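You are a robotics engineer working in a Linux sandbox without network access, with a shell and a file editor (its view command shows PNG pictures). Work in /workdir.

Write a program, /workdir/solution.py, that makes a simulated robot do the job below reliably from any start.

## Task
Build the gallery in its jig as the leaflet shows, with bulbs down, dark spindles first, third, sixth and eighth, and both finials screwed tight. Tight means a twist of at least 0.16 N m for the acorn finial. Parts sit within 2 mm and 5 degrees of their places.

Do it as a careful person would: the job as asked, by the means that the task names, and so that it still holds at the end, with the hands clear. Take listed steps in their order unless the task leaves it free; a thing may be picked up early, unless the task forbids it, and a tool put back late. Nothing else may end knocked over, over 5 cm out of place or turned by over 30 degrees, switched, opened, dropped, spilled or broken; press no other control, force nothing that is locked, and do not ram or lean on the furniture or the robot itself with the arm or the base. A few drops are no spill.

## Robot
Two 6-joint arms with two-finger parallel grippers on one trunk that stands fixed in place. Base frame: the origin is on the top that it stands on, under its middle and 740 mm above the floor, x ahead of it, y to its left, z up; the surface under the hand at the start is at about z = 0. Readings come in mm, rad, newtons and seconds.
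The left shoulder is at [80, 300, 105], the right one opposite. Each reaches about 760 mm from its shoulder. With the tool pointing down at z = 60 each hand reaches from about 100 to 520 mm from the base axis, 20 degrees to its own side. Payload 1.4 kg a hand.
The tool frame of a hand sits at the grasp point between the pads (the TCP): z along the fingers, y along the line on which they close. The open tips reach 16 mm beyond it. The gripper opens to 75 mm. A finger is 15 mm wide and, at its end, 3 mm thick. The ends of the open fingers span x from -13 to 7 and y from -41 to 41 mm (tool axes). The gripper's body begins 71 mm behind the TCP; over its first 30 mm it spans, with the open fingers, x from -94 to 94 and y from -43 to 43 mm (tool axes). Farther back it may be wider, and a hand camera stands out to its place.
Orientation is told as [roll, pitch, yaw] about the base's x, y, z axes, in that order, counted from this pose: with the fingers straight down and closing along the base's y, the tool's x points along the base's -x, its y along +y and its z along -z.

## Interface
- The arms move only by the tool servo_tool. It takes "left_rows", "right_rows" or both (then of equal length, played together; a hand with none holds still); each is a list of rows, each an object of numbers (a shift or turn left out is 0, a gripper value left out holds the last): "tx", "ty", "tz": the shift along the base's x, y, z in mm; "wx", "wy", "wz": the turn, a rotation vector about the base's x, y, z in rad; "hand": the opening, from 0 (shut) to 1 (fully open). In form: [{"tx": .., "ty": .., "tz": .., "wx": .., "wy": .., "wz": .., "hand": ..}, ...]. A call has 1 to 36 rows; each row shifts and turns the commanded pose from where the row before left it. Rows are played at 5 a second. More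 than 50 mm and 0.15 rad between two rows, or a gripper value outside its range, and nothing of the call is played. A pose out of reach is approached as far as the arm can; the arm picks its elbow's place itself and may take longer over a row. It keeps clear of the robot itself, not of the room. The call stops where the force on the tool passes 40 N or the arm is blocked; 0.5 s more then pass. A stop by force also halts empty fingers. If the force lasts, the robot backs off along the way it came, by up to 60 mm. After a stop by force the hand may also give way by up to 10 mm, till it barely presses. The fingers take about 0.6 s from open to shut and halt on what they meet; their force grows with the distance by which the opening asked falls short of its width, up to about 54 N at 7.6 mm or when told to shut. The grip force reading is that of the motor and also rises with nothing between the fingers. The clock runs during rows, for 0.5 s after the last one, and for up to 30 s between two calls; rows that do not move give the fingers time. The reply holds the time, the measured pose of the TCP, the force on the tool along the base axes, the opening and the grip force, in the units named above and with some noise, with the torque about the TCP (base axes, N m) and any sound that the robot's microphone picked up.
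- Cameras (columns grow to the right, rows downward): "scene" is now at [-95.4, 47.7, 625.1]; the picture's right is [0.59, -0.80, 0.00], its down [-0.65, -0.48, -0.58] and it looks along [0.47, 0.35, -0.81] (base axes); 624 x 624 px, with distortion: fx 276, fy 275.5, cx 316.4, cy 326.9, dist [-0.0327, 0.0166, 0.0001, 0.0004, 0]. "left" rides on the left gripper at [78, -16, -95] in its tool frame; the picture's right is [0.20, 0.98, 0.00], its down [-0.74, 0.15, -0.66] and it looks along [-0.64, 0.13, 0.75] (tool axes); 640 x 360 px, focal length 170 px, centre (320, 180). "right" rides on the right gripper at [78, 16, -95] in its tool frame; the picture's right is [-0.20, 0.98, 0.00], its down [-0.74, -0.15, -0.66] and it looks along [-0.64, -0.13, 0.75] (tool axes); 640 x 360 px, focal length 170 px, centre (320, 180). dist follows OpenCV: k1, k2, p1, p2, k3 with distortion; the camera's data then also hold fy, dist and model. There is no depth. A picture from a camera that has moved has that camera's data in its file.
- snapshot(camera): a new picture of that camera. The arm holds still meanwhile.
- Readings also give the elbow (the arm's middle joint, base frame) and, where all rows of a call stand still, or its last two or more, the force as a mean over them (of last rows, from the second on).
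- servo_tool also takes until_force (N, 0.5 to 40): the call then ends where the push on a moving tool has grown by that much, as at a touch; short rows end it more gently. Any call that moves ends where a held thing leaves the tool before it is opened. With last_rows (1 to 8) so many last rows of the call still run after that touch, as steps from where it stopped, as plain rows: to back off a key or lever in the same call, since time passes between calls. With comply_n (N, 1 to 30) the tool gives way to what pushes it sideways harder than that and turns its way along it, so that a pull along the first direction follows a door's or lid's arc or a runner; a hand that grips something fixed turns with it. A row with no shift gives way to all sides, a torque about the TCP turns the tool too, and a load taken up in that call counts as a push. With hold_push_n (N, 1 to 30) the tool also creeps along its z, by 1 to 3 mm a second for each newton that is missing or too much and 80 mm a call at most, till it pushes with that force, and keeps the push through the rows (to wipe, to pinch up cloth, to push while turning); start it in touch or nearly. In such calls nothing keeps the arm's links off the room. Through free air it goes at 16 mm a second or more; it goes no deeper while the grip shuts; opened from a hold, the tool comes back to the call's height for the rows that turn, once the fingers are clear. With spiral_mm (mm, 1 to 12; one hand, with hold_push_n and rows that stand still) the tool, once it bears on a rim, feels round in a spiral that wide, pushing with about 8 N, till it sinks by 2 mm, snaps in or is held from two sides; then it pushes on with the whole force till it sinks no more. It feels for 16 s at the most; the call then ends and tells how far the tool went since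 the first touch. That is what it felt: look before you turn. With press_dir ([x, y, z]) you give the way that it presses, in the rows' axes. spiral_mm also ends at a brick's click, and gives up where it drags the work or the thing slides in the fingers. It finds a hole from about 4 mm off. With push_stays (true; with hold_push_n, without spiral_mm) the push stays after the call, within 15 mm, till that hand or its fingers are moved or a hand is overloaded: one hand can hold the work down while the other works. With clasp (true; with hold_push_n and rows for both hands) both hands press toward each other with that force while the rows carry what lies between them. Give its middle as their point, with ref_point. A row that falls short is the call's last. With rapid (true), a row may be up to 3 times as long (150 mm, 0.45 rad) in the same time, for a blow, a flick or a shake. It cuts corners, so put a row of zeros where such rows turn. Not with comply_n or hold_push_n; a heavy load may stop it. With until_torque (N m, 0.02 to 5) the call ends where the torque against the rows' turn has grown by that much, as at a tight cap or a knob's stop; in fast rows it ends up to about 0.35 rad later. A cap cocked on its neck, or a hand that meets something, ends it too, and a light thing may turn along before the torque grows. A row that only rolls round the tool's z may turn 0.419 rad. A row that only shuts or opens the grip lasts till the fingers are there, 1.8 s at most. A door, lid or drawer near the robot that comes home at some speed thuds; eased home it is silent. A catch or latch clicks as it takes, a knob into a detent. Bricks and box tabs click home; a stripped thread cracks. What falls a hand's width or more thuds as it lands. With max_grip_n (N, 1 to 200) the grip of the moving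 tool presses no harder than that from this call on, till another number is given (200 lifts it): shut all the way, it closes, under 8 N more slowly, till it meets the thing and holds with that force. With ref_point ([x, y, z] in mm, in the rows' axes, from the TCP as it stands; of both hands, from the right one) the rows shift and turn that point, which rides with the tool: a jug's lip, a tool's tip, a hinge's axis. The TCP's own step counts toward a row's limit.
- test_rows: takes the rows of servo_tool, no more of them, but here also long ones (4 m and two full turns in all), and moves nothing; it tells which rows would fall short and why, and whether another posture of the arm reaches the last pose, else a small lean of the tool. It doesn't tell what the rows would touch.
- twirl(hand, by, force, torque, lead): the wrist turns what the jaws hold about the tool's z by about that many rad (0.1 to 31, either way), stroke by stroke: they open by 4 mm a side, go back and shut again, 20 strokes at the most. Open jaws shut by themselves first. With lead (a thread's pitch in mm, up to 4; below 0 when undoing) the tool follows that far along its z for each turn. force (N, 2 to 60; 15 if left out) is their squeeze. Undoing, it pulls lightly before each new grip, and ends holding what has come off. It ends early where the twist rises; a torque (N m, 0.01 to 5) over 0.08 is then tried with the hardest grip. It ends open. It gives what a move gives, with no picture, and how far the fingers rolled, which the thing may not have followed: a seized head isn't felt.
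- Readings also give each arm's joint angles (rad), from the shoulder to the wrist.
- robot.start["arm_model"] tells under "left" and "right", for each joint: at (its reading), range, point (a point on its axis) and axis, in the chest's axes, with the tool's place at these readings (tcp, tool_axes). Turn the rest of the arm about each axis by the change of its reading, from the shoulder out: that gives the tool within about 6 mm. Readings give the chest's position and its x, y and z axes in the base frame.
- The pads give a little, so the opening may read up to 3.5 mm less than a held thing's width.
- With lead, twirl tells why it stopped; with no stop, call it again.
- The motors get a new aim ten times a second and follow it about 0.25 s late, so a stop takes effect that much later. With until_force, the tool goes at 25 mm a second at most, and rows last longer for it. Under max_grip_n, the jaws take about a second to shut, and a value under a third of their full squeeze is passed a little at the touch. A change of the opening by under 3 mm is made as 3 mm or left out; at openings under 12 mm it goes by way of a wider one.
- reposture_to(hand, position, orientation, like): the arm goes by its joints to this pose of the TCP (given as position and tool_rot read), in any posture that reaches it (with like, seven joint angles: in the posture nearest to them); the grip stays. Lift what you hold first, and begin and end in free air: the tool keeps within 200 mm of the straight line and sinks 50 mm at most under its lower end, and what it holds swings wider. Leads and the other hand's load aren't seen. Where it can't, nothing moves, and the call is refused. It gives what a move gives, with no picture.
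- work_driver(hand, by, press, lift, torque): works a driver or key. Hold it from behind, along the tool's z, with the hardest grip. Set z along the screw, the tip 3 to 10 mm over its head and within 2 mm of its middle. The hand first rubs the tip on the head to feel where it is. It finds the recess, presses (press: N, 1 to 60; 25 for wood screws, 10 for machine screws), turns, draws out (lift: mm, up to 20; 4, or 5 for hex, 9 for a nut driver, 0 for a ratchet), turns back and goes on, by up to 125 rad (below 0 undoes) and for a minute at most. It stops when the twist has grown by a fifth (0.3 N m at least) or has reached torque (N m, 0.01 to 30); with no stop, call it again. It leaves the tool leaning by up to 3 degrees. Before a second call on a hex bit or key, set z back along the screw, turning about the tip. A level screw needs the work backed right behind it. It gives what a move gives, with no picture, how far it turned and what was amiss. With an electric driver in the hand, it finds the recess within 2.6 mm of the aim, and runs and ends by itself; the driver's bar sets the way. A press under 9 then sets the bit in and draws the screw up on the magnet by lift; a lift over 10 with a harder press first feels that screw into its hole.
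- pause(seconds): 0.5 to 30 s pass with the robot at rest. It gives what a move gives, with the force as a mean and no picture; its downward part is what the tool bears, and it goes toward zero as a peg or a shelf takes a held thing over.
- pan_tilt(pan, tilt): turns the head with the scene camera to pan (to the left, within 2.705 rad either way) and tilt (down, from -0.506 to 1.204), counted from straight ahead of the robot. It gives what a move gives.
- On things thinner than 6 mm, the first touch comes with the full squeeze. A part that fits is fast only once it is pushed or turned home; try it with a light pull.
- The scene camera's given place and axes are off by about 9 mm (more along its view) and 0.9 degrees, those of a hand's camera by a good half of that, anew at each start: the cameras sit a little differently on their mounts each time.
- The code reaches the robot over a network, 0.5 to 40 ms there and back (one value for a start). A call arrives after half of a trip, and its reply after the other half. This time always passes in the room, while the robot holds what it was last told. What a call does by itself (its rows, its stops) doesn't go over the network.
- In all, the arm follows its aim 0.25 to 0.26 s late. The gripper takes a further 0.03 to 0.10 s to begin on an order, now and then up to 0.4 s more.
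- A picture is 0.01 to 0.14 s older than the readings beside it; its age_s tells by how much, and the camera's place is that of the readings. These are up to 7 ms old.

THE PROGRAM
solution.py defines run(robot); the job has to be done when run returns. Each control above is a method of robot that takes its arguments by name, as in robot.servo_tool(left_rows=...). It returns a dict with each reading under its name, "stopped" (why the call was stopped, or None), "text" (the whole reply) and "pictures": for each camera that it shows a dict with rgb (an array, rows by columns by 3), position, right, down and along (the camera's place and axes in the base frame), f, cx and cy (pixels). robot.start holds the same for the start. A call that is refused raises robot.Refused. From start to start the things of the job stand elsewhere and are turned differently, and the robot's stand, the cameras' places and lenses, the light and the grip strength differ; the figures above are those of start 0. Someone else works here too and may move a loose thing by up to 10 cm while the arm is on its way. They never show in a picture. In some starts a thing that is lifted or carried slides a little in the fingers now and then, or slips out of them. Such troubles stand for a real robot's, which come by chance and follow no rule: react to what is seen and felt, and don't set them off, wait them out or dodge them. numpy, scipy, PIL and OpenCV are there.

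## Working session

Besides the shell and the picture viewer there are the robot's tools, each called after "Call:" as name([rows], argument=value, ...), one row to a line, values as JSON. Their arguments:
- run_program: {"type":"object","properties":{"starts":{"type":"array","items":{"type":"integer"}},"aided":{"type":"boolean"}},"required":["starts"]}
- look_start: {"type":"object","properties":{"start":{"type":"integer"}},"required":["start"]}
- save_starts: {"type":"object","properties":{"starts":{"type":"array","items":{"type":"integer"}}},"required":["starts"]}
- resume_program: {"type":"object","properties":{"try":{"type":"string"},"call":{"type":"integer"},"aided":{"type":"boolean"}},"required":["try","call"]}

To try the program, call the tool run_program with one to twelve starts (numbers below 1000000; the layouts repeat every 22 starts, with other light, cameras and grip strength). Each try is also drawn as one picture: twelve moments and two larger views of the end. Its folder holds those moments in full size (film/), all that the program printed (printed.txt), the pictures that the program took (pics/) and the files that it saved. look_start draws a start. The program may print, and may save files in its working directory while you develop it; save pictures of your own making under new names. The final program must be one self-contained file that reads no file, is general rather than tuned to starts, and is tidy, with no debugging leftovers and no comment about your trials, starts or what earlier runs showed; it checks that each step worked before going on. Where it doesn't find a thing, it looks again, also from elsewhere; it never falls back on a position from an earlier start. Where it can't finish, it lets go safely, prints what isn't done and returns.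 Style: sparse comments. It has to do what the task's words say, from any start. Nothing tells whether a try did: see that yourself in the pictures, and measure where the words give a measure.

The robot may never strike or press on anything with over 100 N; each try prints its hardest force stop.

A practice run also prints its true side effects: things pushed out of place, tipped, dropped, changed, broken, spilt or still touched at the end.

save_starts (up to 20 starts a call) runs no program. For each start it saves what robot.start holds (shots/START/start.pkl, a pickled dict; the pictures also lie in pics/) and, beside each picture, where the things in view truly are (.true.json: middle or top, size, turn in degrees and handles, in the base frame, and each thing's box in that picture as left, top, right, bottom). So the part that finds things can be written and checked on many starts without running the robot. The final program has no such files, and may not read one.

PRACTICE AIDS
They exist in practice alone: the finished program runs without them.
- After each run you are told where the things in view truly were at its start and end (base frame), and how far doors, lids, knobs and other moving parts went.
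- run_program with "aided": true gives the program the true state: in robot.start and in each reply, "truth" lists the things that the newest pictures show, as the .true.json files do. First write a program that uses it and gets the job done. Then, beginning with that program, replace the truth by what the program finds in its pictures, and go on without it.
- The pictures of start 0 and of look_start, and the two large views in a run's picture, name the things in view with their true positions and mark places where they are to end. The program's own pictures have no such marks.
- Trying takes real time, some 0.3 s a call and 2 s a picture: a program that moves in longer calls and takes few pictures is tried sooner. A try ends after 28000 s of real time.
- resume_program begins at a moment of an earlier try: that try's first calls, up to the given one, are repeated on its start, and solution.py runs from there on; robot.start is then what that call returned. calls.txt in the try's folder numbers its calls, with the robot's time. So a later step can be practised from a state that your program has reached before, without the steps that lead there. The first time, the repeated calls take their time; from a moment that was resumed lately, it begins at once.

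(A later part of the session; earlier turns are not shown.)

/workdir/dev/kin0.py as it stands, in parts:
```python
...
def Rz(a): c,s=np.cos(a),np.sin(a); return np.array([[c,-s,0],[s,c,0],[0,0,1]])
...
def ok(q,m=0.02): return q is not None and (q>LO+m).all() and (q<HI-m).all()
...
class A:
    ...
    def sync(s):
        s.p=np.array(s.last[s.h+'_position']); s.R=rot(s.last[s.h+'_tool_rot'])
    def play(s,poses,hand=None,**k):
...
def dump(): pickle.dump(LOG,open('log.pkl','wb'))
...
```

View /tmp/m.png

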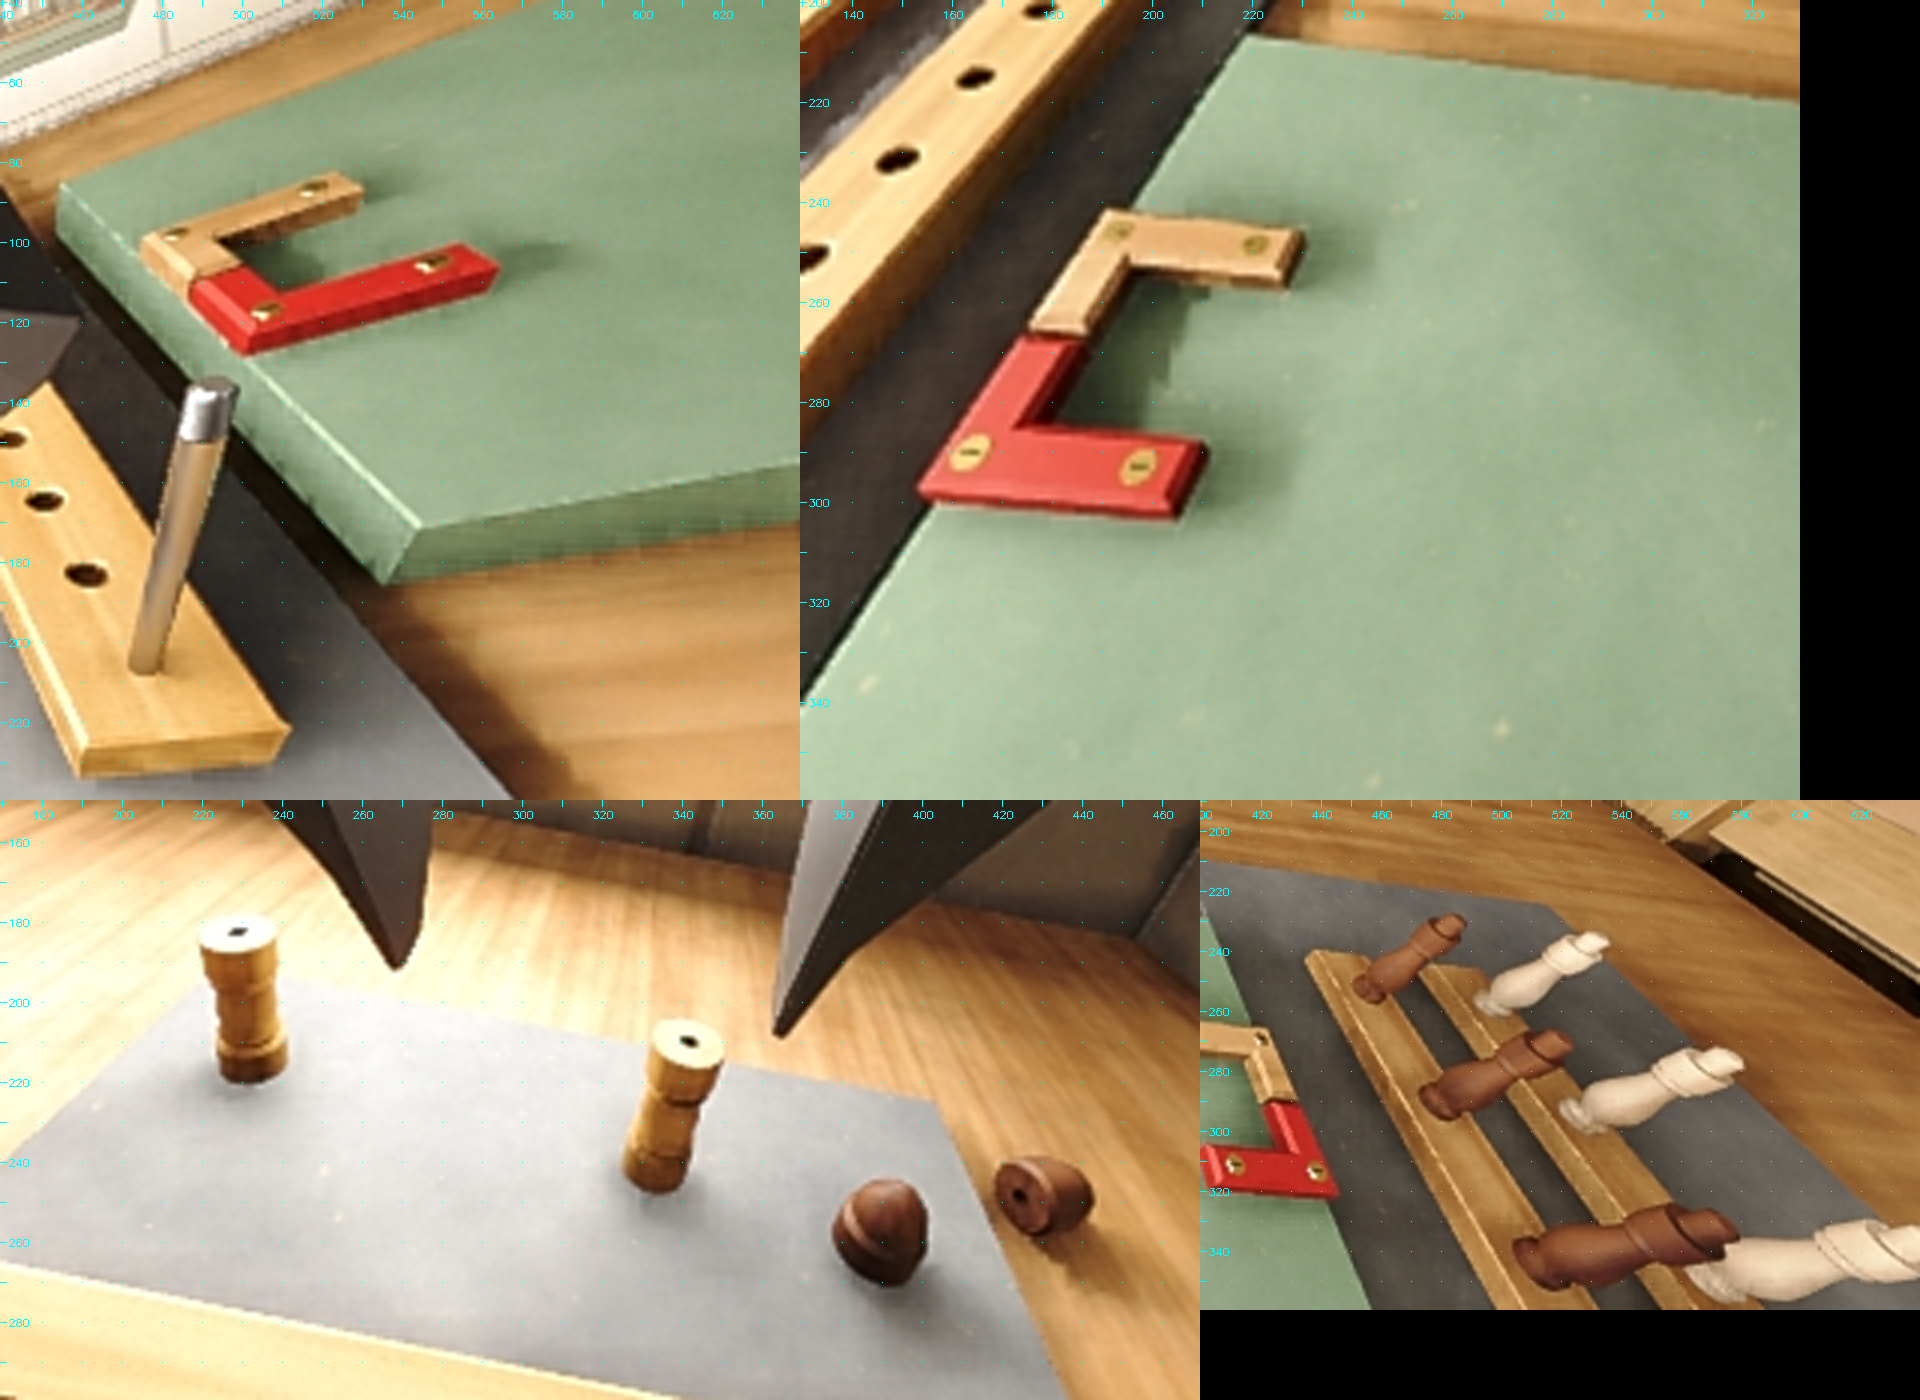

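```bash
cd /workdir; cat > dev/vis0.py <<'EOF'
import numpy as np, cv2
from kin0 import *
def unit(v): return v/np.maximum(np.linalg.norm(v,axis=-1,keepdims=True),1e-9)
def expm(w): return Ro.from_rotvec(w).as_matrix()
class Shape:
    def __init__(s,boxes=(),lathes=(),holes=(),lines=(),step=6.0,counts=None):
        s.boxes=[(np.array(a,float),np.array(b,float)) for a,b,*_ in boxes]; s.lathes=[(np.array([x,y,0.]),np.array(p,float)) for x,y,p in lathes]
        P,T,A,B,K=[],[],[],[],[]; I=np.eye(3); s.counts=[]
        def count(n):
            n=counts[len(s.counts)] if counts else n; s.counts.append(n); return n
        def line(p,q,a,b):
            p,q=np.array(p,float),np.array(q,float); L=np.linalg.norm(q-p); n=count(int(max(1,min(L/step,3*np.sqrt(L)*3/step))))
            for t in (np.arange(n)+.5)/n: P.append(p+(q-p)*t);T.append((q-p)/L);A.append(a);B.append(b);K.append(0)
        def ring(c,r,a,b,k):
            n=count(int(np.clip(r*2.2,10,24)))
            for t in (np.arange(n)+.5)*2*np.pi/n:
                e=np.array([np.cos(t),np.sin(t),0]); P.append(c+r*e);T.append(np.cross(I[2],e)*(np.sign(a[1]) if k else 1));A.append(a[0]*e+a[1]*I[2]);B.append(b[0]*e+b[1]*I[2]);K.append(k)
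        for (lo,hi),bx in zip(s.boxes,boxes):
            if len(bx)>2: continue
            for i in range(3):
                j,k=(i+1)%3,(i+2)%3
                for sj in (0,1):
                    for sk in (0,1):
                        p=lo.copy(); p[j]=(lo,hi)[sj][j]; p[k]=(lo,hi)[sk][k]; q=p.copy(); q[i]=hi[i]
                        line(p,q,I[j]*(2*sj-1),I[k]*(2*sk-1))
        for p,q,a,b in lines: line(p,q,unit(np.array(a,float)),unit(np.array(b,float)))
        for x,y,z,r,up in holes: ring(np.array([x,y,z],float),r,(0,up),(0,up),1)
        S=[]
        for c,pr in s.lathes:
            d=np.diff(pr,axis=0); L=np.linalg.norm(d,axis=1); n=np.c_[d[:,1],-d[:,0]]/L[:,None]
            for i in range(len(d)):
                if i and count(int(n[i-1,0]*n[i,1]-n[i-1,1]*n[i,0]>0.7)): ring(c+[0,0,pr[i,1]],pr[i,0],n[i-1],n[i],0)
                m=count(int(np.ceil(L[i]/3)) if n[i,0]>0.2 else 0)
                for t in (np.arange(m)+.5)/max(m,1): S.append([c[0],c[1],*(pr[i]+d[i]*t),*n[i]])
        s.P,s.T,s.A,s.B=[np.array(x,float).reshape(-1,3) for x in (P,T,A,B)]; s.K=np.array(K,int); s.S=np.array(S).reshape(-1,6)
    def edges(s,eye):
        """all outline points seen from eye: point, normal of the sight plane, facing flag, kind"""
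        v=unit(eye-s.P); a=(v*s.A).sum(1); b=(v*s.B).sum(1); m=unit(np.cross(s.T,v))
        m*=np.where((s.K==0)&((m*(s.A+s.B)).sum(1)<0),-1,1)[:,None]
        vis=np.maximum(a,b)>np.where(s.K==1,0.25,0.08); K=np.where((s.K==0)&(np.minimum(a,b)>0),2,s.K)
        x,y,r,z,nr,nz=s.S.T; ex,ey=eye[0]-x,eye[1]-y; c=(nr*r+nz*(z-eye[2]))/(nr*np.hypot(ex,ey)+1e-9)
        P,M,V=[s.P],[m],[vis]
        for sg in (-1,1):
            f=np.arctan2(ey,ex)+sg*np.arccos(np.clip(c,-1,1))
            P.append(np.c_[x+r*np.cos(f),y+r*np.sin(f),z]); M.append(np.c_[nr*np.cos(f),nr*np.sin(f),nz]); V.append(np.abs(c)<0.95)
        return np.vstack(P),np.vstack(M),np.concatenate(V),np.r_[K,np.zeros(2*len(x),int)]
    def hides(s,eye,P,grow=-0.25):
        d=P-eye; L=np.linalg.norm(d,axis=1); d=d/L[:,None]; d[np.abs(d)<1e-9]=1e-9; out=np.zeros(len(P),bool)
        for lo,hi in s.boxes:
            a,b=(lo-grow-eye)/d,(hi+grow-eye)/d; t0,t1=np.minimum(a,b).max(1),np.maximum(a,b).min(1)
            out|=(t0<t1)&(t0<L-0.5)&(t1>0)
        for c,pr in s.lathes:
            e=eye-c; R=pr[:,0].max()+grow; A=d[:,0]**2+d[:,1]**2; tm=-(d[:,:2]@e[:2])/A; h=(R*R-e[:2]@e[:2])/A+tm*tm
            a,b=(pr[0,1]-grow-e[2])/d[:,2],(pr[-1,1]+grow-e[2])/d[:,2]; w=np.sqrt(np.maximum(h,0))
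            t0=np.maximum(np.maximum(tm-w,np.minimum(a,b)),0); t1=np.minimum(np.minimum(tm+w,np.maximum(a,b)),L-0.5)
            i=np.nonzero((h>0)&(t0<t1))[0]
            if len(i):
                X=e+(t0[i,None]+(t1-t0)[i,None]*np.linspace(.02,.98,14))[...,None]*d[i,None]
                out[i]|=(np.hypot(X[...,0],X[...,1])<np.interp(X[...,2],pr[1:-1,1],pr[1:-1,0])+grow).any(1)
        return out
class View:
    def __init__(s,pic):
        rgb=pic['rgb']; s.f=pic['f']; s.pp=np.array([pic['cx'],pic['cy']])
        if 'dist' in pic:
            rgb=cv2.undistort(rgb,np.array([[s.f,0,s.pp[0]],[0,pic['fy'],s.pp[1]],[0,0,1]]),np.array(pic['dist']),None,np.array([[s.f,0,s.pp[0]],[0,s.f,s.pp[1]],[0,0,1]]))
        s.pp=s.pp-0.5
        s.rgb=rgb; s.R=Ro.from_matrix(np.array([pic['right'],pic['down'],pic['along']]).T).as_matrix(); s.c=np.array(pic['position'],float)
        x=np.log(cv2.GaussianBlur(rgb.astype(np.float32),(0,0),0.6)+40)
        s.img=cv2.transform(x,np.array([[.33,.33,.33],[1.2,-1.2,0],[.45,.45,-.9]],np.float32)); s.mask=np.zeros(rgb.shape[:2],np.uint8)
    def project(s,P):
        v=(P-s.c)@s.R; return s.pp+s.f*v[...,:2]/np.maximum(v[...,2:],1),v[...,2]
    def inside(s,u,z,m=3):
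        h,w=s.mask.shape; ok=(z>20)&(u[...,0]>m)&(u[...,0]<w-1-m)&(u[...,1]>m)&(u[...,1]<h-1-m)
        i=np.where(ok[...,None],u+.5,0).astype(int); return ok&(s.mask[i[...,1],i[...,0]]==0)
    def at(s,u,img=None):
        u=u.astype(np.float32); return cv2.remap(s.img if img is None else img,u[...,0],u[...,1],cv2.INTER_LINEAR,borderMode=cv2.BORDER_REPLICATE)
    def jac(s,P):
        v=(P-s.c)@s.R; return s.f*(s.R.T[None,:2]-v[:,:2,None]/v[:,2,None,None]*s.R.T[None,2:])/v[:,2,None,None]
    def seek(s,u,n,K,reach):
        """offset along n of the most likely edge, and its strength"""
        k=np.arange(-int(np.max(reach)*2)-4,int(np.max(reach)*2)+5)*.5; t=n[:,::-1]*[1,-1]
        pr=sum(s.at(u[:,None]+k[None,:,None]*n[:,None]+a*t[:,None]) for a in (-.8,0,.8))/3
        g=pr[:,2:]-pr[:,:-2]; k=k[1:-1]; e=np.linalg.norm(g,axis=2); e=np.where((K[:,None]==1)&(g[...,0]<0),0,e)
        pk=(e[:,1:-1]>=e[:,:-2])&(e[:,1:-1]>e[:,2:]); kk=k[1:-1]; R=np.broadcast_to(reach,len(u))[:,None]
        sc=np.where(pk&(np.abs(kk)<=R+.25),e[:,1:-1]/(e[:,1:-1]+.1)*np.exp(-.5*(kk/R)**2),0); j=sc.argmax(1)+1; i=np.arange(len(u))
        a,b,c=e[i,j-1],e[i,j],e[i,j+1]
        return k[j]+.25*(a-c)/np.minimum(a-2*b+c,-1e-6),np.where(sc.max(1)>0,b,0)
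def outline(view,things):
    P,M,K,O,ID=[],[],[],[],[]
    for k,(sh,R,p) in enumerate(things):
        x,m,v,kind=sh.edges((view.c-p)@R); P.append(x[v]@R.T+p); M.append(m[v]@R.T); K.append(kind[v]); O.append(np.full(v.sum(),k)); ID.append(np.nonzero(v)[0])
    P,M,K,O,ID=map(np.concatenate,(P,M,K,O,ID)); u,z=view.project(P); ok=view.inside(u,z)
    for k,(sh,R,p) in enumerate(things):
        i=np.nonzero(ok)[0]; ok[i]=~sh.hides((view.c-p)@R,(P[i]-p)@R)
    return P[ok],u[ok],unit((M[ok]@view.R)[:,:2]),K[ok],O[ok],ID[ok]
def twist(view,P,about):
    J=view.jac(P); return np.concatenate([J,np.cross((P-about)[:,None],J)],2)
def edge_maps(view,blur):
    gx=cv2.Sobel(view.img,cv2.CV_32F,1,0,scale=.125); gy=cv2.Sobel(view.img,cv2.CV_32F,0,1,scale=.125)
    xx,xy,yy=(gx*gx).sum(2),(gx*gy).sum(2),(gy*gy).sum(2); tot=xx+yy+1e-9; s=np.sqrt(tot); s=s/(s+.08); out=[]
    for a in np.arange(8)*np.pi/8:
        c,d=np.cos(a),np.sin(a); e=(s*((c*c*xx+2*c*d*xy+d*d*yy)/tot)**4*(view.mask==0)).astype(np.float32)
        out.append(cv2.GaussianBlur(e,(0,0),blur)*blur**.7)
    return np.array(out)
def coarse(view,things,cov,rng,blurs=(5,4,3,2,1.5,1)):
    mean=np.zeros(6); c0,R0=view.c.copy(),view.R.copy()
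    P,u,n,K,O,_=outline(view,things); 
    if len(P)<30: return 0
    i=rng.permutation(len(P))[:500]; P,u,n=P[i],u[i],n[i]; J=-twist(view,P,view.c); b=np.round(np.arctan2(n[:,1],n[:,0])/np.pi*8).astype(int)%8
    h,w=view.mask.shape; L=np.linalg.cholesky(cov); Ci=np.linalg.inv(cov); D=rng.normal(size=(4000,6))@L.T
    for k,bl in enumerate(blurs):
        E=edge_maps(view,bl); U=u+(D@J.reshape(-1,6).T).reshape(len(D),-1,2)+.5
        sc=E[b,np.clip(U[...,1],0,h-1).astype(int),np.clip(U[...,0],0,w-1).astype(int)].mean(1)-.002*((D@Ci)*D).sum(1)
        best=D[np.argsort(-sc)[:40]]; D=np.repeat(best,30,0); D=np.vstack([best,D+rng.normal(size=D.shape)@L.T*.3*.65**k])
    view.c=c0+best[0,:3]; view.R=expm(best[0,3:])@R0; return sc.max()
def refine(view,things,cov,reaches=(4,3,2,2,1.5)):
    c0,R0=view.c.copy(),view.R.copy(); Ci=np.linalg.inv(cov)
    for reach in reaches:
        P,u,n,K,O,ID=outline(view,things)
        if len(P)<10: return None
        d,e=view.seek(u,n,K,reach); J=-(n[:,:,None]*twist(view,P,view.c)).sum(1); x=np.zeros(6); x0=np.r_[view.c-c0,Ro.from_matrix(view.R@R0.T).as_rotvec()]
        for it in range(5):
            w=(e>.03)*e/(e+.1)/(1+((d-J@x)/(reach*.3))**2)/.5**2*np.where(K==2,.4,1); H=J.T@(w[:,None]*J)+Ci; x=np.linalg.solve(H,J.T@(w*d)-Ci@x0)
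        view.c=view.c+x[:3]; view.R=expm(x[3:])@view.R
    return dict(H=H,n=len(P),inl=np.mean((np.abs(d-J@x)<.8)&(e>.03)),P=P,u=u,nn=n,d=d,e=e,K=K,O=O,ID=ID)
def draw(view,things,k=2,box=None):
    P,u,n,K,O,_=outline(view,things); im=view.rgb.copy(); im[view.mask>0]//=2; im=cv2.resize(im,None,fx=k,fy=k,interpolation=cv2.INTER_CUBIC)
    for a,b,kk in zip(u,n,K):
        t=b[::-1]*[1,-1]*1.5; c=(a+.5)*k-.5
        cv2.line(im,tuple(np.round((c-t)*16).astype(int)),tuple(np.round((c+t)*16).astype(int)),[(0,255,255),(255,0,255),(0,80,255)][kk],1,cv2.LINE_AA,4)
    if box: im=im[box[1]*k:box[3]*k,box[0]*k:box[2]*k]
    return im
EOF
cat > dev/geo0.py <<'EOF'
from vis0 import *
PAR=dict(jl=156.,jw=100.,jh=24.,bh=36.,bi=18.5,bo=31.5,be=145.5,bx=158.5,bs=113.,fl=145.,fw=18.,fh=16.,pitch=28.,hr=5.,rod=128.,rr=3.,rh=106.,
 tl=145.,tw=15.,th=16.,thr=3.5,bdl=165.,bdw=145.,bdh=9.,rkl=102.,rkw=16.,rkh=21.,rkx=17.5,
 s_t=4.5,s_c=8.5,s_top=78.5,s_sh=69.5,s_c0=59.,s_n=6.,s_nz=55.,s_b=8.5,s_bz=30.,s_b2=7.,s_b2z=44.,s_w=5.5,s_wz=17.,s_f=8.,s_fz=13.,
 p_r=12.,p_z=12.,p_w=9.,p_wz=15.,p_m=10.,p_h=3.5,f_r=14.,f_z=11.,f_b=12.,f_r1=12.5,f_z1=13.,f_r2=11.5,f_r3=8.5,f_r4=4.,f_h=3.)
def shapes(p,ref=None):
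    g=type('g',(),p); S={}
    def mk(name,**k): S[name]=Shape(counts=ref[name].counts if ref else None,**k)
    bx=[((-g.jl,-g.jw,0),(g.jl,g.jw,g.jh))]; ln=[]
    for s in (-1,1):
        xs=sorted([s*g.be,s*g.bx]); bx.append(((xs[0],-g.bo,g.jh),(xs[1],g.bo,g.bh),0))
        for t in (-1,1):
            xs=sorted([s*g.bs,s*g.bx]); ys=sorted([t*g.bi,t*g.bo]); bx.append(((xs[0],ys[0],g.jh),(xs[1],ys[1],g.bh),0))
            c=[(s*g.be,0),(s*g.be,t*g.bi),(s*g.bs,t*g.bi),(s*g.bs,t*g.bo),(s*g.bx,t*g.bo),(s*g.bx,0)]; nn=[(-s,0,0),(0,-t,0),(-s,0,0),(0,t,0),(s,0,0)]
            for a,b,n in zip(c,c[1:],nn):
                ln.append(((*a,g.bh),(*b,g.bh),n,(0,0,1))); ln.append(((*a,g.jh),(*b,g.jh),n,(0,0,-1)))
    mk('jig',boxes=bx,lines=ln)
    rodp=[(0,g.fh),(g.rr,g.fh),(g.rr,g.rh),(0,g.rh)]
    mk('foot',boxes=[((-g.fl,-g.fw,0),(g.fl,g.fw,g.fh))],holes=[((i-3.5)*g.pitch,0,g.fh,g.hr,1) for i in range(8)],lathes=[(s*g.rod,0,rodp) for s in (-1,1)])
    mk('top',boxes=[((-g.tl,-g.tw,0),(g.tl,g.tw,g.th))],holes=[(s*g.rod,0,g.th,g.thr,1) for s in (-1,1)])
    mk('board',boxes=[((-g.bdl,-g.bdw,0),(g.bdl,g.bdw,g.bdh))],step=9)
    mk('rack',boxes=[((-g.rkl,-g.rkw,g.bdh),(g.rkl,g.rkw,g.rkh))])
    mk('spindle',lathes=[(0,0,[(0,0),(g.s_t,0),(g.s_t,9),(g.s_f,9.01),(g.s_f,g.s_fz),(g.s_w,g.s_wz),(g.s_b,g.s_bz-4),(g.s_b,g.s_bz+4),(g.s_b2,g.s_b2z),(g.s_n,g.s_nz),(g.s_c,g.s_c0),(g.s_c,g.s_sh),(g.s_t,g.s_sh+.01),(g.s_t,g.s_top),(0,g.s_top)])])
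    mk('post',lathes=[(0,0,[(0,0),(g.p_r,0),(g.p_r,g.p_z),(g.p_w,g.p_wz),(g.p_m,30),(g.p_w,60-g.p_wz),(g.p_r,60-g.p_z),(g.p_r,60),(0,60)])],holes=[(0,0,60,g.p_h,1),(0,0,0,g.p_h,-1)])
    mk('finial',lathes=[(0,0,[(0,0),(g.f_b,0),(g.f_r,3),(g.f_r,g.f_z),(g.f_r1,g.f_z1),(g.f_r2,20),(g.f_r3,26),(g.f_r4,30.5),(0,32)])],holes=[(0,0,0,g.f_h,-1)])
    return S
def scene(truth,S,p):
    out=[]; sp={}
    for t in truth:
        n=t['name']; c=np.array(t['centre']); R=Rz(np.radians(t['yaw'])); 
        if t['tilt']>3: continue
        if n=='gallery jig': out.append(['jig',R,c*[1,1,0]])
        if 'foot rail' in n: out.append(['foot',R,c*[1,1,0]+[0,0,p['bdh']]])
        if 'top rail' in n: out.append(['top',R,c*[1,1,0]+[0,0,p['bdh']]])
        if 'board' in n: out.append(['board',R@Rz(np.pi/2),c*[1,1,0]])
        if 'right' in n and 'board' in n:
            for y in (0,75): out.append(['rack',R@Rz(np.pi/2),c*[1,1,0]+R@Rz(np.pi/2)@[-p['rkx'],y,0]])
        if 'spindle' in n: out.append(['spindle',R,c*[1,1,0]+[0,0,p['rkh']-9]])
        if 'post' in n: out.append(['post',R,c*[1,1,0]+[0,0,p['bdh']]])
        if 'finial' in n: out.append(['finial',R,c*[1,1,0]+[0,0,p['bdh']]])
    return out
FING=np.array([(5,0,17),(-12,0,17),(5,3,17),(-12,3,17),(8,6,-10),(9,24,-50),(9,24,-68),(9,0,-68),(-45,0,-68),(-45,24,-68)],float)
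def hand_mask(view,w,s):
    C=np.array([[0.2046*s,0.9788,0],[-0.7393,0.1544*s,-0.6555],[-0.6416,0.1344*s,0.7551]]); c0=np.array([78,-16*s,-95.])
    parts=[FING*[1,t,1]+[0,t*w/2,0] for t in (-1,1)]+[np.array([(x,y,z) for x in (5,-90) for y in (-48,48) for z in (-66,-125)]),np.array([(x,y+w/2,z) for x in (10,-10) for y in (-38,24) for z in (-60,-72)])]
    for X in parts:
        v=(X-c0)@C.T; u=view.pp+view.f*v[:,:2]/np.maximum(v[:,2:],5); cv2.fillConvexPoly(view.mask,cv2.convexHull(u.astype(np.int32)),1)
    view.mask=cv2.dilate(view.mask,np.ones((21,21),np.uint8))
def load(run):
    L=pickle.load(open(f'/workdir/runs/{run}/log.pkl','rb')); T={}
    for e in L:
        for t in e['r'].get('truth',[]): T[(t['name'],tuple(np.round(np.array(t['centre'])/20)))]=t
    return L,list(T.values())
EOF
cat > /tmp/t.py <<'EOF'
import sys,time; sys.path.insert(0,'/workdir/dev')
from geo0 import *
np.set_printoptions(precision=1,suppress=True,linewidth=200)
L,T=load('006_start6'); S=shapes(PAR); sc=scene(T,S,PAR); th=[(S[n],R,p) for n,R,p in sc]
V=[e for e in L if e.get('snap')=='left'][14:]
ims=[]; rng=np.random.default_rng(0); cov=np.diag(np.r_[[7.]*3,[.04]*3]**2)
for i in (2,8,14,22):
    e=V[i]; v=View(e['r']['pictures']['left']); hand_mask(v,75,1); c0,Ra=v.c.copy(),v.R.copy(); t=time.time()
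    s=coarse(v,th,cov,rng); r=refine(v,th,cov); print(i,round(s,2),r['n'],round(r['inl'],2),v.c-c0,np.degrees(Ro.from_matrix(v.R@Ra.T).as_rotvec()),time.time()-t)
    ims.append(draw(v,th)[::-1,::-1])
cv2.imwrite('/tmp/m.png',cv2.resize(np.vstack([np.hstack(ims[:2]),np.hstack(ims[2:])]),None,fx=.75,fy=.75,interpolation=cv2.INTER_AREA)[...,::-1])
EOF
python3 /tmp/t.py
```

```text
Traceback (most recent call last):
  File "/tmp/t.py", line 4, in <module>
    L,T=load('006_start6'); S=shapes(PAR); sc=scene(T,S,PAR); th=[(S[n],R,p) for n,R,p in sc]
                                              ~~~~~^^^^^^^^^
  File "/workdir/dev/geo0.py", line 30, in scene
    n=t['name']; c=np.array(t['centre']); R=Rz(np.radians(t['yaw']));
                                                          ~^^^^^^^
KeyError: 'yaw'
```

View /tmp/m.png

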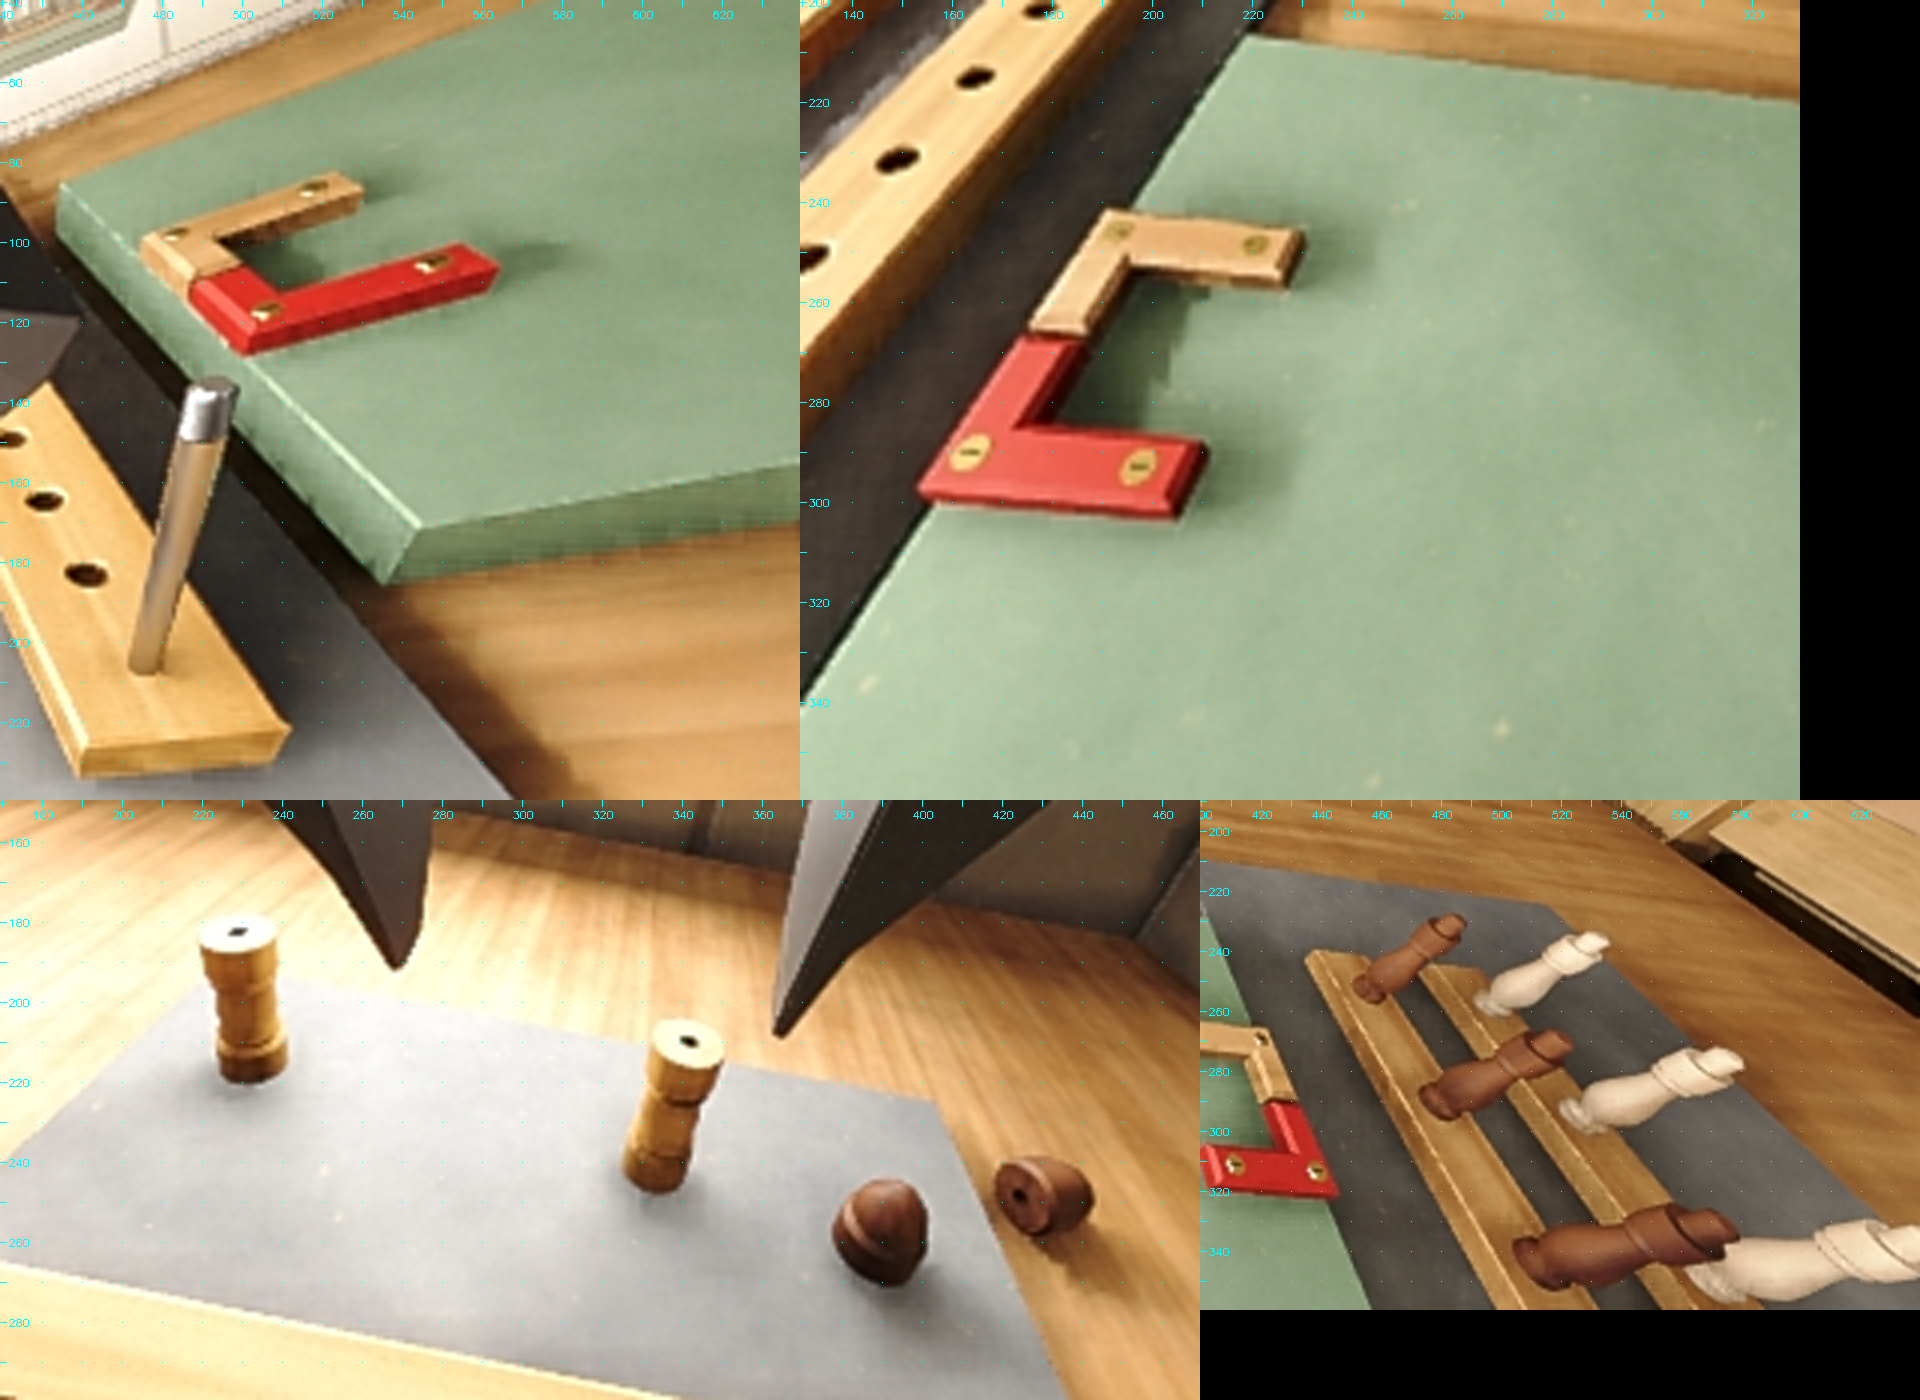

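```bash
cd /workdir; sed -i "s/^    for t in truth:/    for t in [t for t in truth if 'yaw' in t]:/" dev/geo0.py; python3 /tmp/t.py
```

```text
2 0.35 578 0.75 [-1.5 -5.1  0. ] [-1.4  1.3 -1.3] 0.42820286750793457
8 0.39 513 0.63 [-2.  -5.1  1.7] [-1.7  0.9 -1.6] 0.2928354740142822
14 0.33 1333 0.66 [-1.7 -1.9  3.3] [ 0.1  1.2 -1.5] 0.3416752815246582
22 0.39 1159 0.52 [-3.3 -3.3  2.8] [ 0.7  0.6 -1.4] 0.29427170753479004
```

View /tmp/m.png

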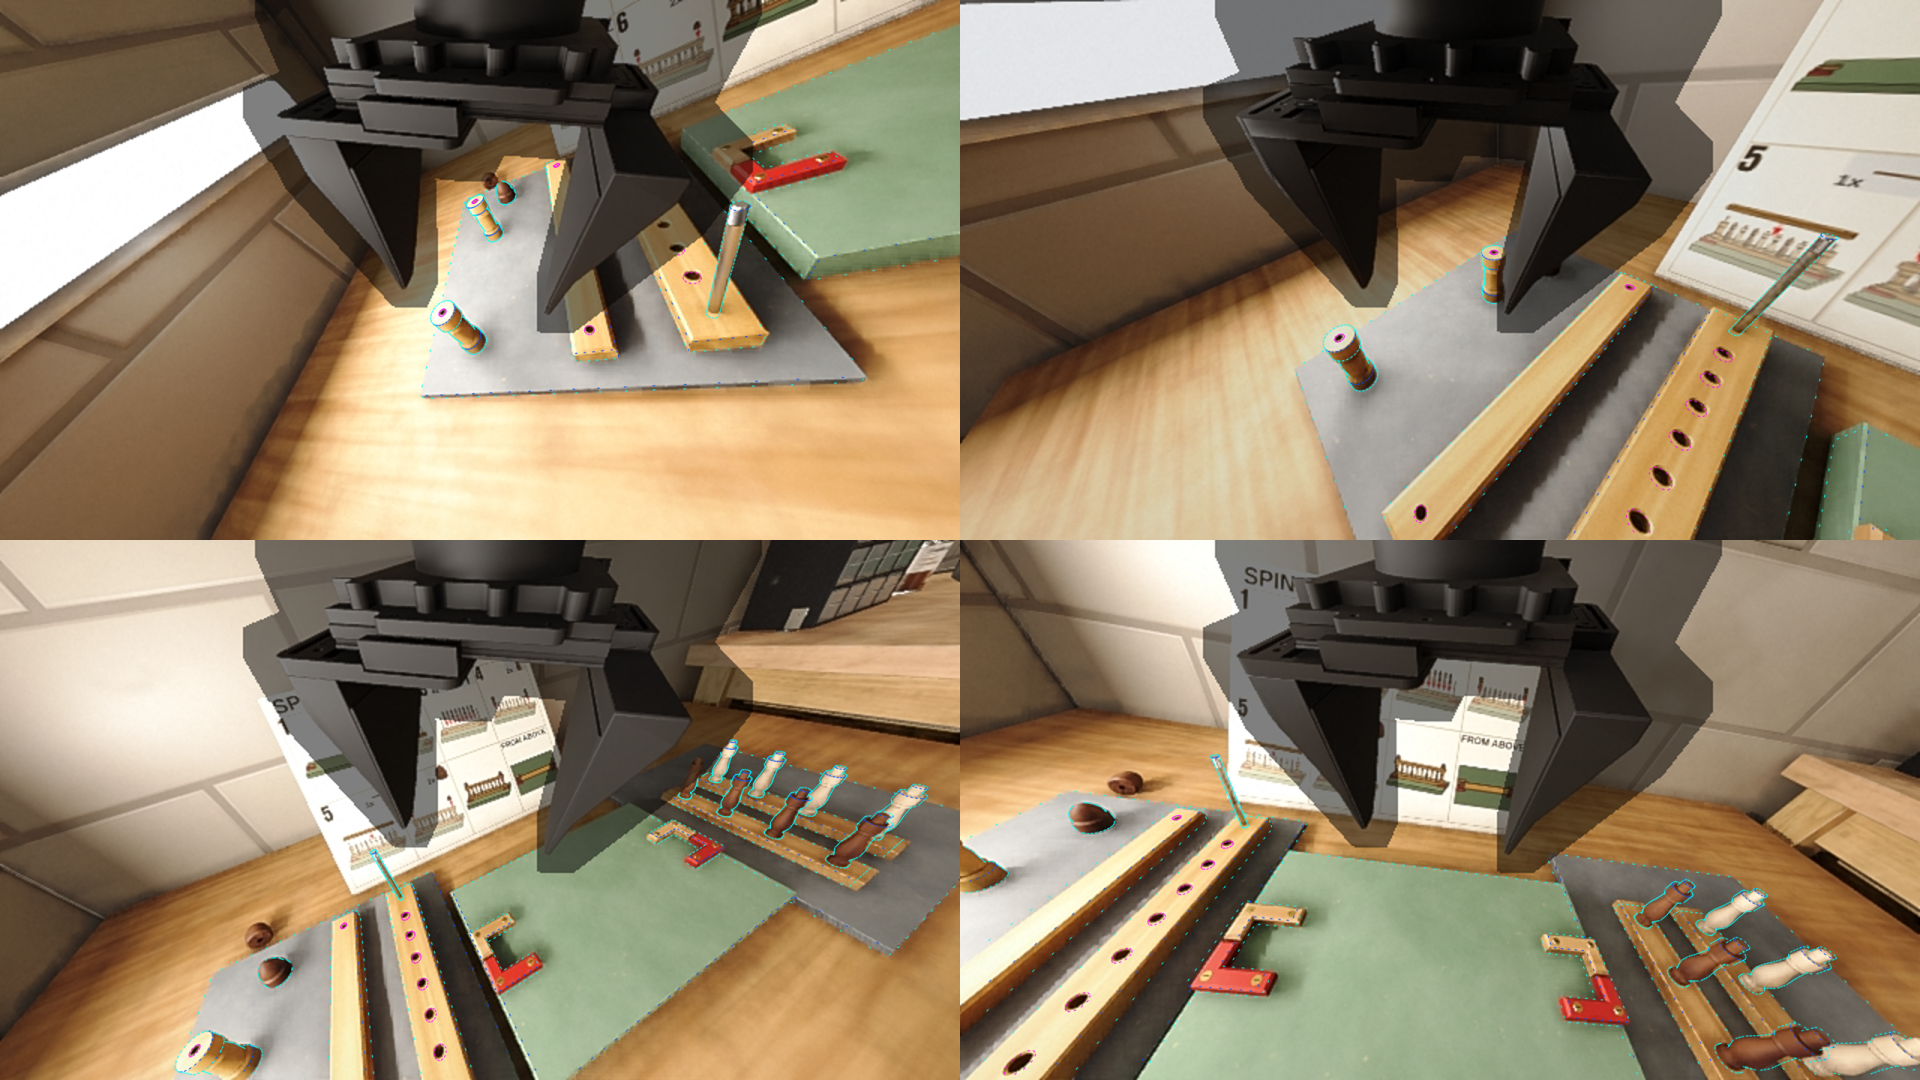

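```bash
cd /workdir; cat > dev/ba0.py <<'EOF'
import sys,time,os; sys.path.insert(0,'/workdir/dev')
from geo0 import *
np.set_printoptions(precision=2,suppress=True,linewidth=200)
rng=np.random.default_rng(0); cov=np.diag(np.r_[[7.]*3,[.04]*3]**2)
par=dict(PAR); S=shapes(par); runs=sys.argv[1:]; views=[]; scenes=[]
for k,run in enumerate(runs):
    L,T=load(run); scenes.append(T); th=[(S[n],R,p) for n,R,p in scene(T,S,par)]
    for e in [e for e in L if e.get('snap')=='left']:
        v=View(e['r']['pictures']['left']); hand_mask(v,e['last']['left_grip_width'],1); v.c0,v.R0=v.c.copy(),v.R.copy(); v.e=e; v.run=k
        coarse(v,th,cov,rng); r=refine(v,th,cov)
        if r and r['n']>300 and r['inl']>.4: views.append(v)
print(len(views))
names=[n for n in par if n not in ('fl','tl','bdl','bdw')]; nob=[len(scene(T,S,par)) for T in scenes]; off=np.cumsum([len(names)+4]+[5*n for n in nob]); N=off[-1]; X=np.zeros(N)
def things(k,S,par):
    out=[]
    for i,(n,R,p) in enumerate(scene(scenes[k],S,par)):
        x=X[off[k]+5*i:][:5]; out.append((S[n],expm(np.r_[x[3:]*.01,0])@Rz(x[2]*.003)@R,p+[x[0],x[1],0]))
    return out
sig=np.r_[np.full(len(names),3.),[1,1,1,1e-4],np.concatenate([[.4,.4,.4,*([1.5,1.5] if n=='spindle' else [1e-3,1e-3])] for T in scenes for n,_,_ in scene(T,S,par)])]
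for it,reach in enumerate((4,3,3,2.5,2,2,1.5,1.5,1.2,1.2)):
    S=shapes(par); DS=[]
    for n in names:
        p2=dict(par); p2[n]+=.02; S2=shapes(p2,S); DS.append([things(k,S2,p2) for k in range(len(runs))])
    H=np.diag(1/sig**2); g=-X/sig**2; inl=[]
    for v in views:
        th=things(v.run,S,par); r=refine(v,th,cov,(reach,reach)); P,u,n,K,O,ID=outline(v,th); d,e=v.seek(u,n,K,reach)
        J3=(n[:,:,None]*v.jac(P)).sum(1); Jc=-(n[:,:,None]*twist(v,P,v.c)).sum(1); J=np.zeros((len(P),N))
        for o in np.unique(O):
            m=O==o; sh,R,p=th[o]; w=np.cross(P[m]-p,J3[m]); J[m,off[v.run]+5*o:off[v.run]+5*o+5]=np.c_[J3[m,:2],w[:,2]*.003,w[:,:2]*.01]
            for j in range(len(names)):
                s2,R2,p2=DS[j][v.run][o]
                if np.array_equal(s2.P,sh.P) and np.array_equal(s2.S,sh.S) and np.array_equal(p,p2): continue
                J[m,j]=((s2.edges((v.c-p2)@R2)[0][ID[m]]@R2.T+p2-P[m])*J3[m]).sum(1)/.02
        J[:,len(names)]=((u-v.pp)*n).sum(1)/v.f; J[:,len(names)+1:len(names)+3]=n
        w=(e>.03)*e/(e+.1)/(1+(d/(reach*.3))**2)/.5**2*np.where(K==2,.4,1); A=Jc.T@(w[:,None]*Jc)+np.linalg.inv(cov); B=J.T@(w[:,None]*Jc)
        H+=J.T@(w[:,None]*J)-B@np.linalg.solve(A,B.T); g+=J.T@(w*d)-B@np.linalg.solve(A,Jc.T@(w*d)); inl.append(np.mean((abs(d)<.5)&(e>.03))); v.H=A; v.inl=inl[-1]
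    dx=np.linalg.solve(H,g); X+=dx
    for j,n in enumerate(names): par[n]+=dx[j]
    for v in views: v.f+=dx[len(names)]; v.pp=v.pp+dx[len(names)+1:len(names)+3]
    print(it,np.mean(inl).round(3),X[len(names):len(names)+3],flush=True)
print({k:round(float(x),2) for k,x in par.items()})
for k in range(len(runs)): print([(n,X[off[k]+5*i:][:2].round(1).tolist()) for i,(n,_,_) in enumerate(scene(scenes[k],S,par))])
S=shapes(par)
pickle.dump(dict(par=par,views=views,th=[things(k,S,par) for k in range(len(runs))]),open('/tmp/ba.pkl','wb'))
EOF
time python3 dev/ba0.py 006_start6 006_start3
```

```text
107
0 0.375 [-0.08  0.22 -0.09]
1 0.654 [0.05 0.24 0.01]
2 0.705 [0.07 0.22 0.05]
3 0.72 [0.1  0.21 0.1 ]
4 0.728 [0.11 0.21 0.14]
5 0.73 [0.13 0.2  0.18]
6 0.734 [0.13 0.2  0.2 ]
7 0.735 [0.14 0.2  0.22]
8 0.735 [0.14 0.19 0.23]
9 0.736 [0.14 0.19 0.24]
{'jl': 158.66, 'jw': 99.73, 'jh': 24.45, 'bh': 32.78, 'bi': 18.27, 'bo': 31.1, 'be': 145.23, 'bx': 158.76, 'bs': 109.66, 'fl': 145.0, 'fw': 17.85, 'fh': 19.44, 'pitch': 28.0, 'hr': 3.45, 'rod': 127.36, 'rr': 2.47, 'rh': 105.55, 'tl': 145.0, 'tw': 14.67, 'th': 15.4, 'thr': 2.54, 'bdl': 165.0, 'bdw': 145.0, 'bdh': 7.22, 'rkl': 105.12, 'rkw': 16.23, 'rkh': 19.42, 'rkx': 14.92, 's_t': 3.99, 's_c': 6.9, 's_top': 76.91, 's_sh': 68.86, 's_c0': 58.33, 's_n': 6.28, 's_nz': 54.59, 's_b': 8.17, 's_bz': 27.77, 's_b2': 4.94, 's_b2z': 48.35, 's_w': 4.59, 's_wz': 17.61, 's_f': 7.25, 's_fz': 13.88, 'p_r': 11.27, 'p_z': 11.96, 'p_w': 8.98, 'p_wz': 21.48, 'p_m': 9.22, 'p_h': 2.41, 'f_r': 13.4, 'f_z': 12.86, 'f_b': 10.92, 'f_r1': 12.72, 'f_z1': 13.08, 'f_r2': 10.85, 'f_r3': 8.36, 'f_r4': 3.01, 'f_h': 3.0}
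[('jig', [-0.0, -0.0]), ('foot', [-0.1, 0.3]), ('top', [0.1, 0.2]), ('post', [-0.2, 0.5]), ('post', [0.4, 0.8]), ('spindle', [-0.0, -0.3]), ('spindle', [0.1, -0.3]), ('spindle', [0.2, -0.3]), ('spindle', [0.2, -0.4]), ('spindle', [-0.0, -0.0]), ('spindle', [-0.1, 0.2]), ('spindle', [0.0, -0.1]), ('spindle', [-0.1, 0.1]), ('finial', [0.1, 0.4]), ('board', [0.1, -0.4]), ('rack', [-0.2, -0.2]), ('rack', [-0.3, -0.2]), ('board', [-0.2, -0.3])]
[('jig', [-0.2, -0.2]), ('foot', [-0.3, -0.0]), ('top', [-0.1, -0.2]), ('post', [-0.4, 0.4]), ('post', [0.1, 0.5]), ('spindle', [-0.3, -0.6]), ('spindle', [-0.2, 0.1]), ('spindle', [-0.2, -0.2]), ('spindle', [-0.1, -0.4]), ('spindle', [0.3, -0.1]), ('spindle', [0.2, 0.2]), ('spindle', [0.3, 0.3]), ('spindle', [0.1, 0.1]), ('finial', [-0.1, 0.3]), ('finial', [-0.0, 0.0]), ('board', [-0.3, -0.6]), ('board', [0.6, 0.0]), ('rack', [0.1, 0.3]), ('rack', [0.4, 0.1])]
real	1m32.878s
user	2m50.544s
sys	0m2.049s
```

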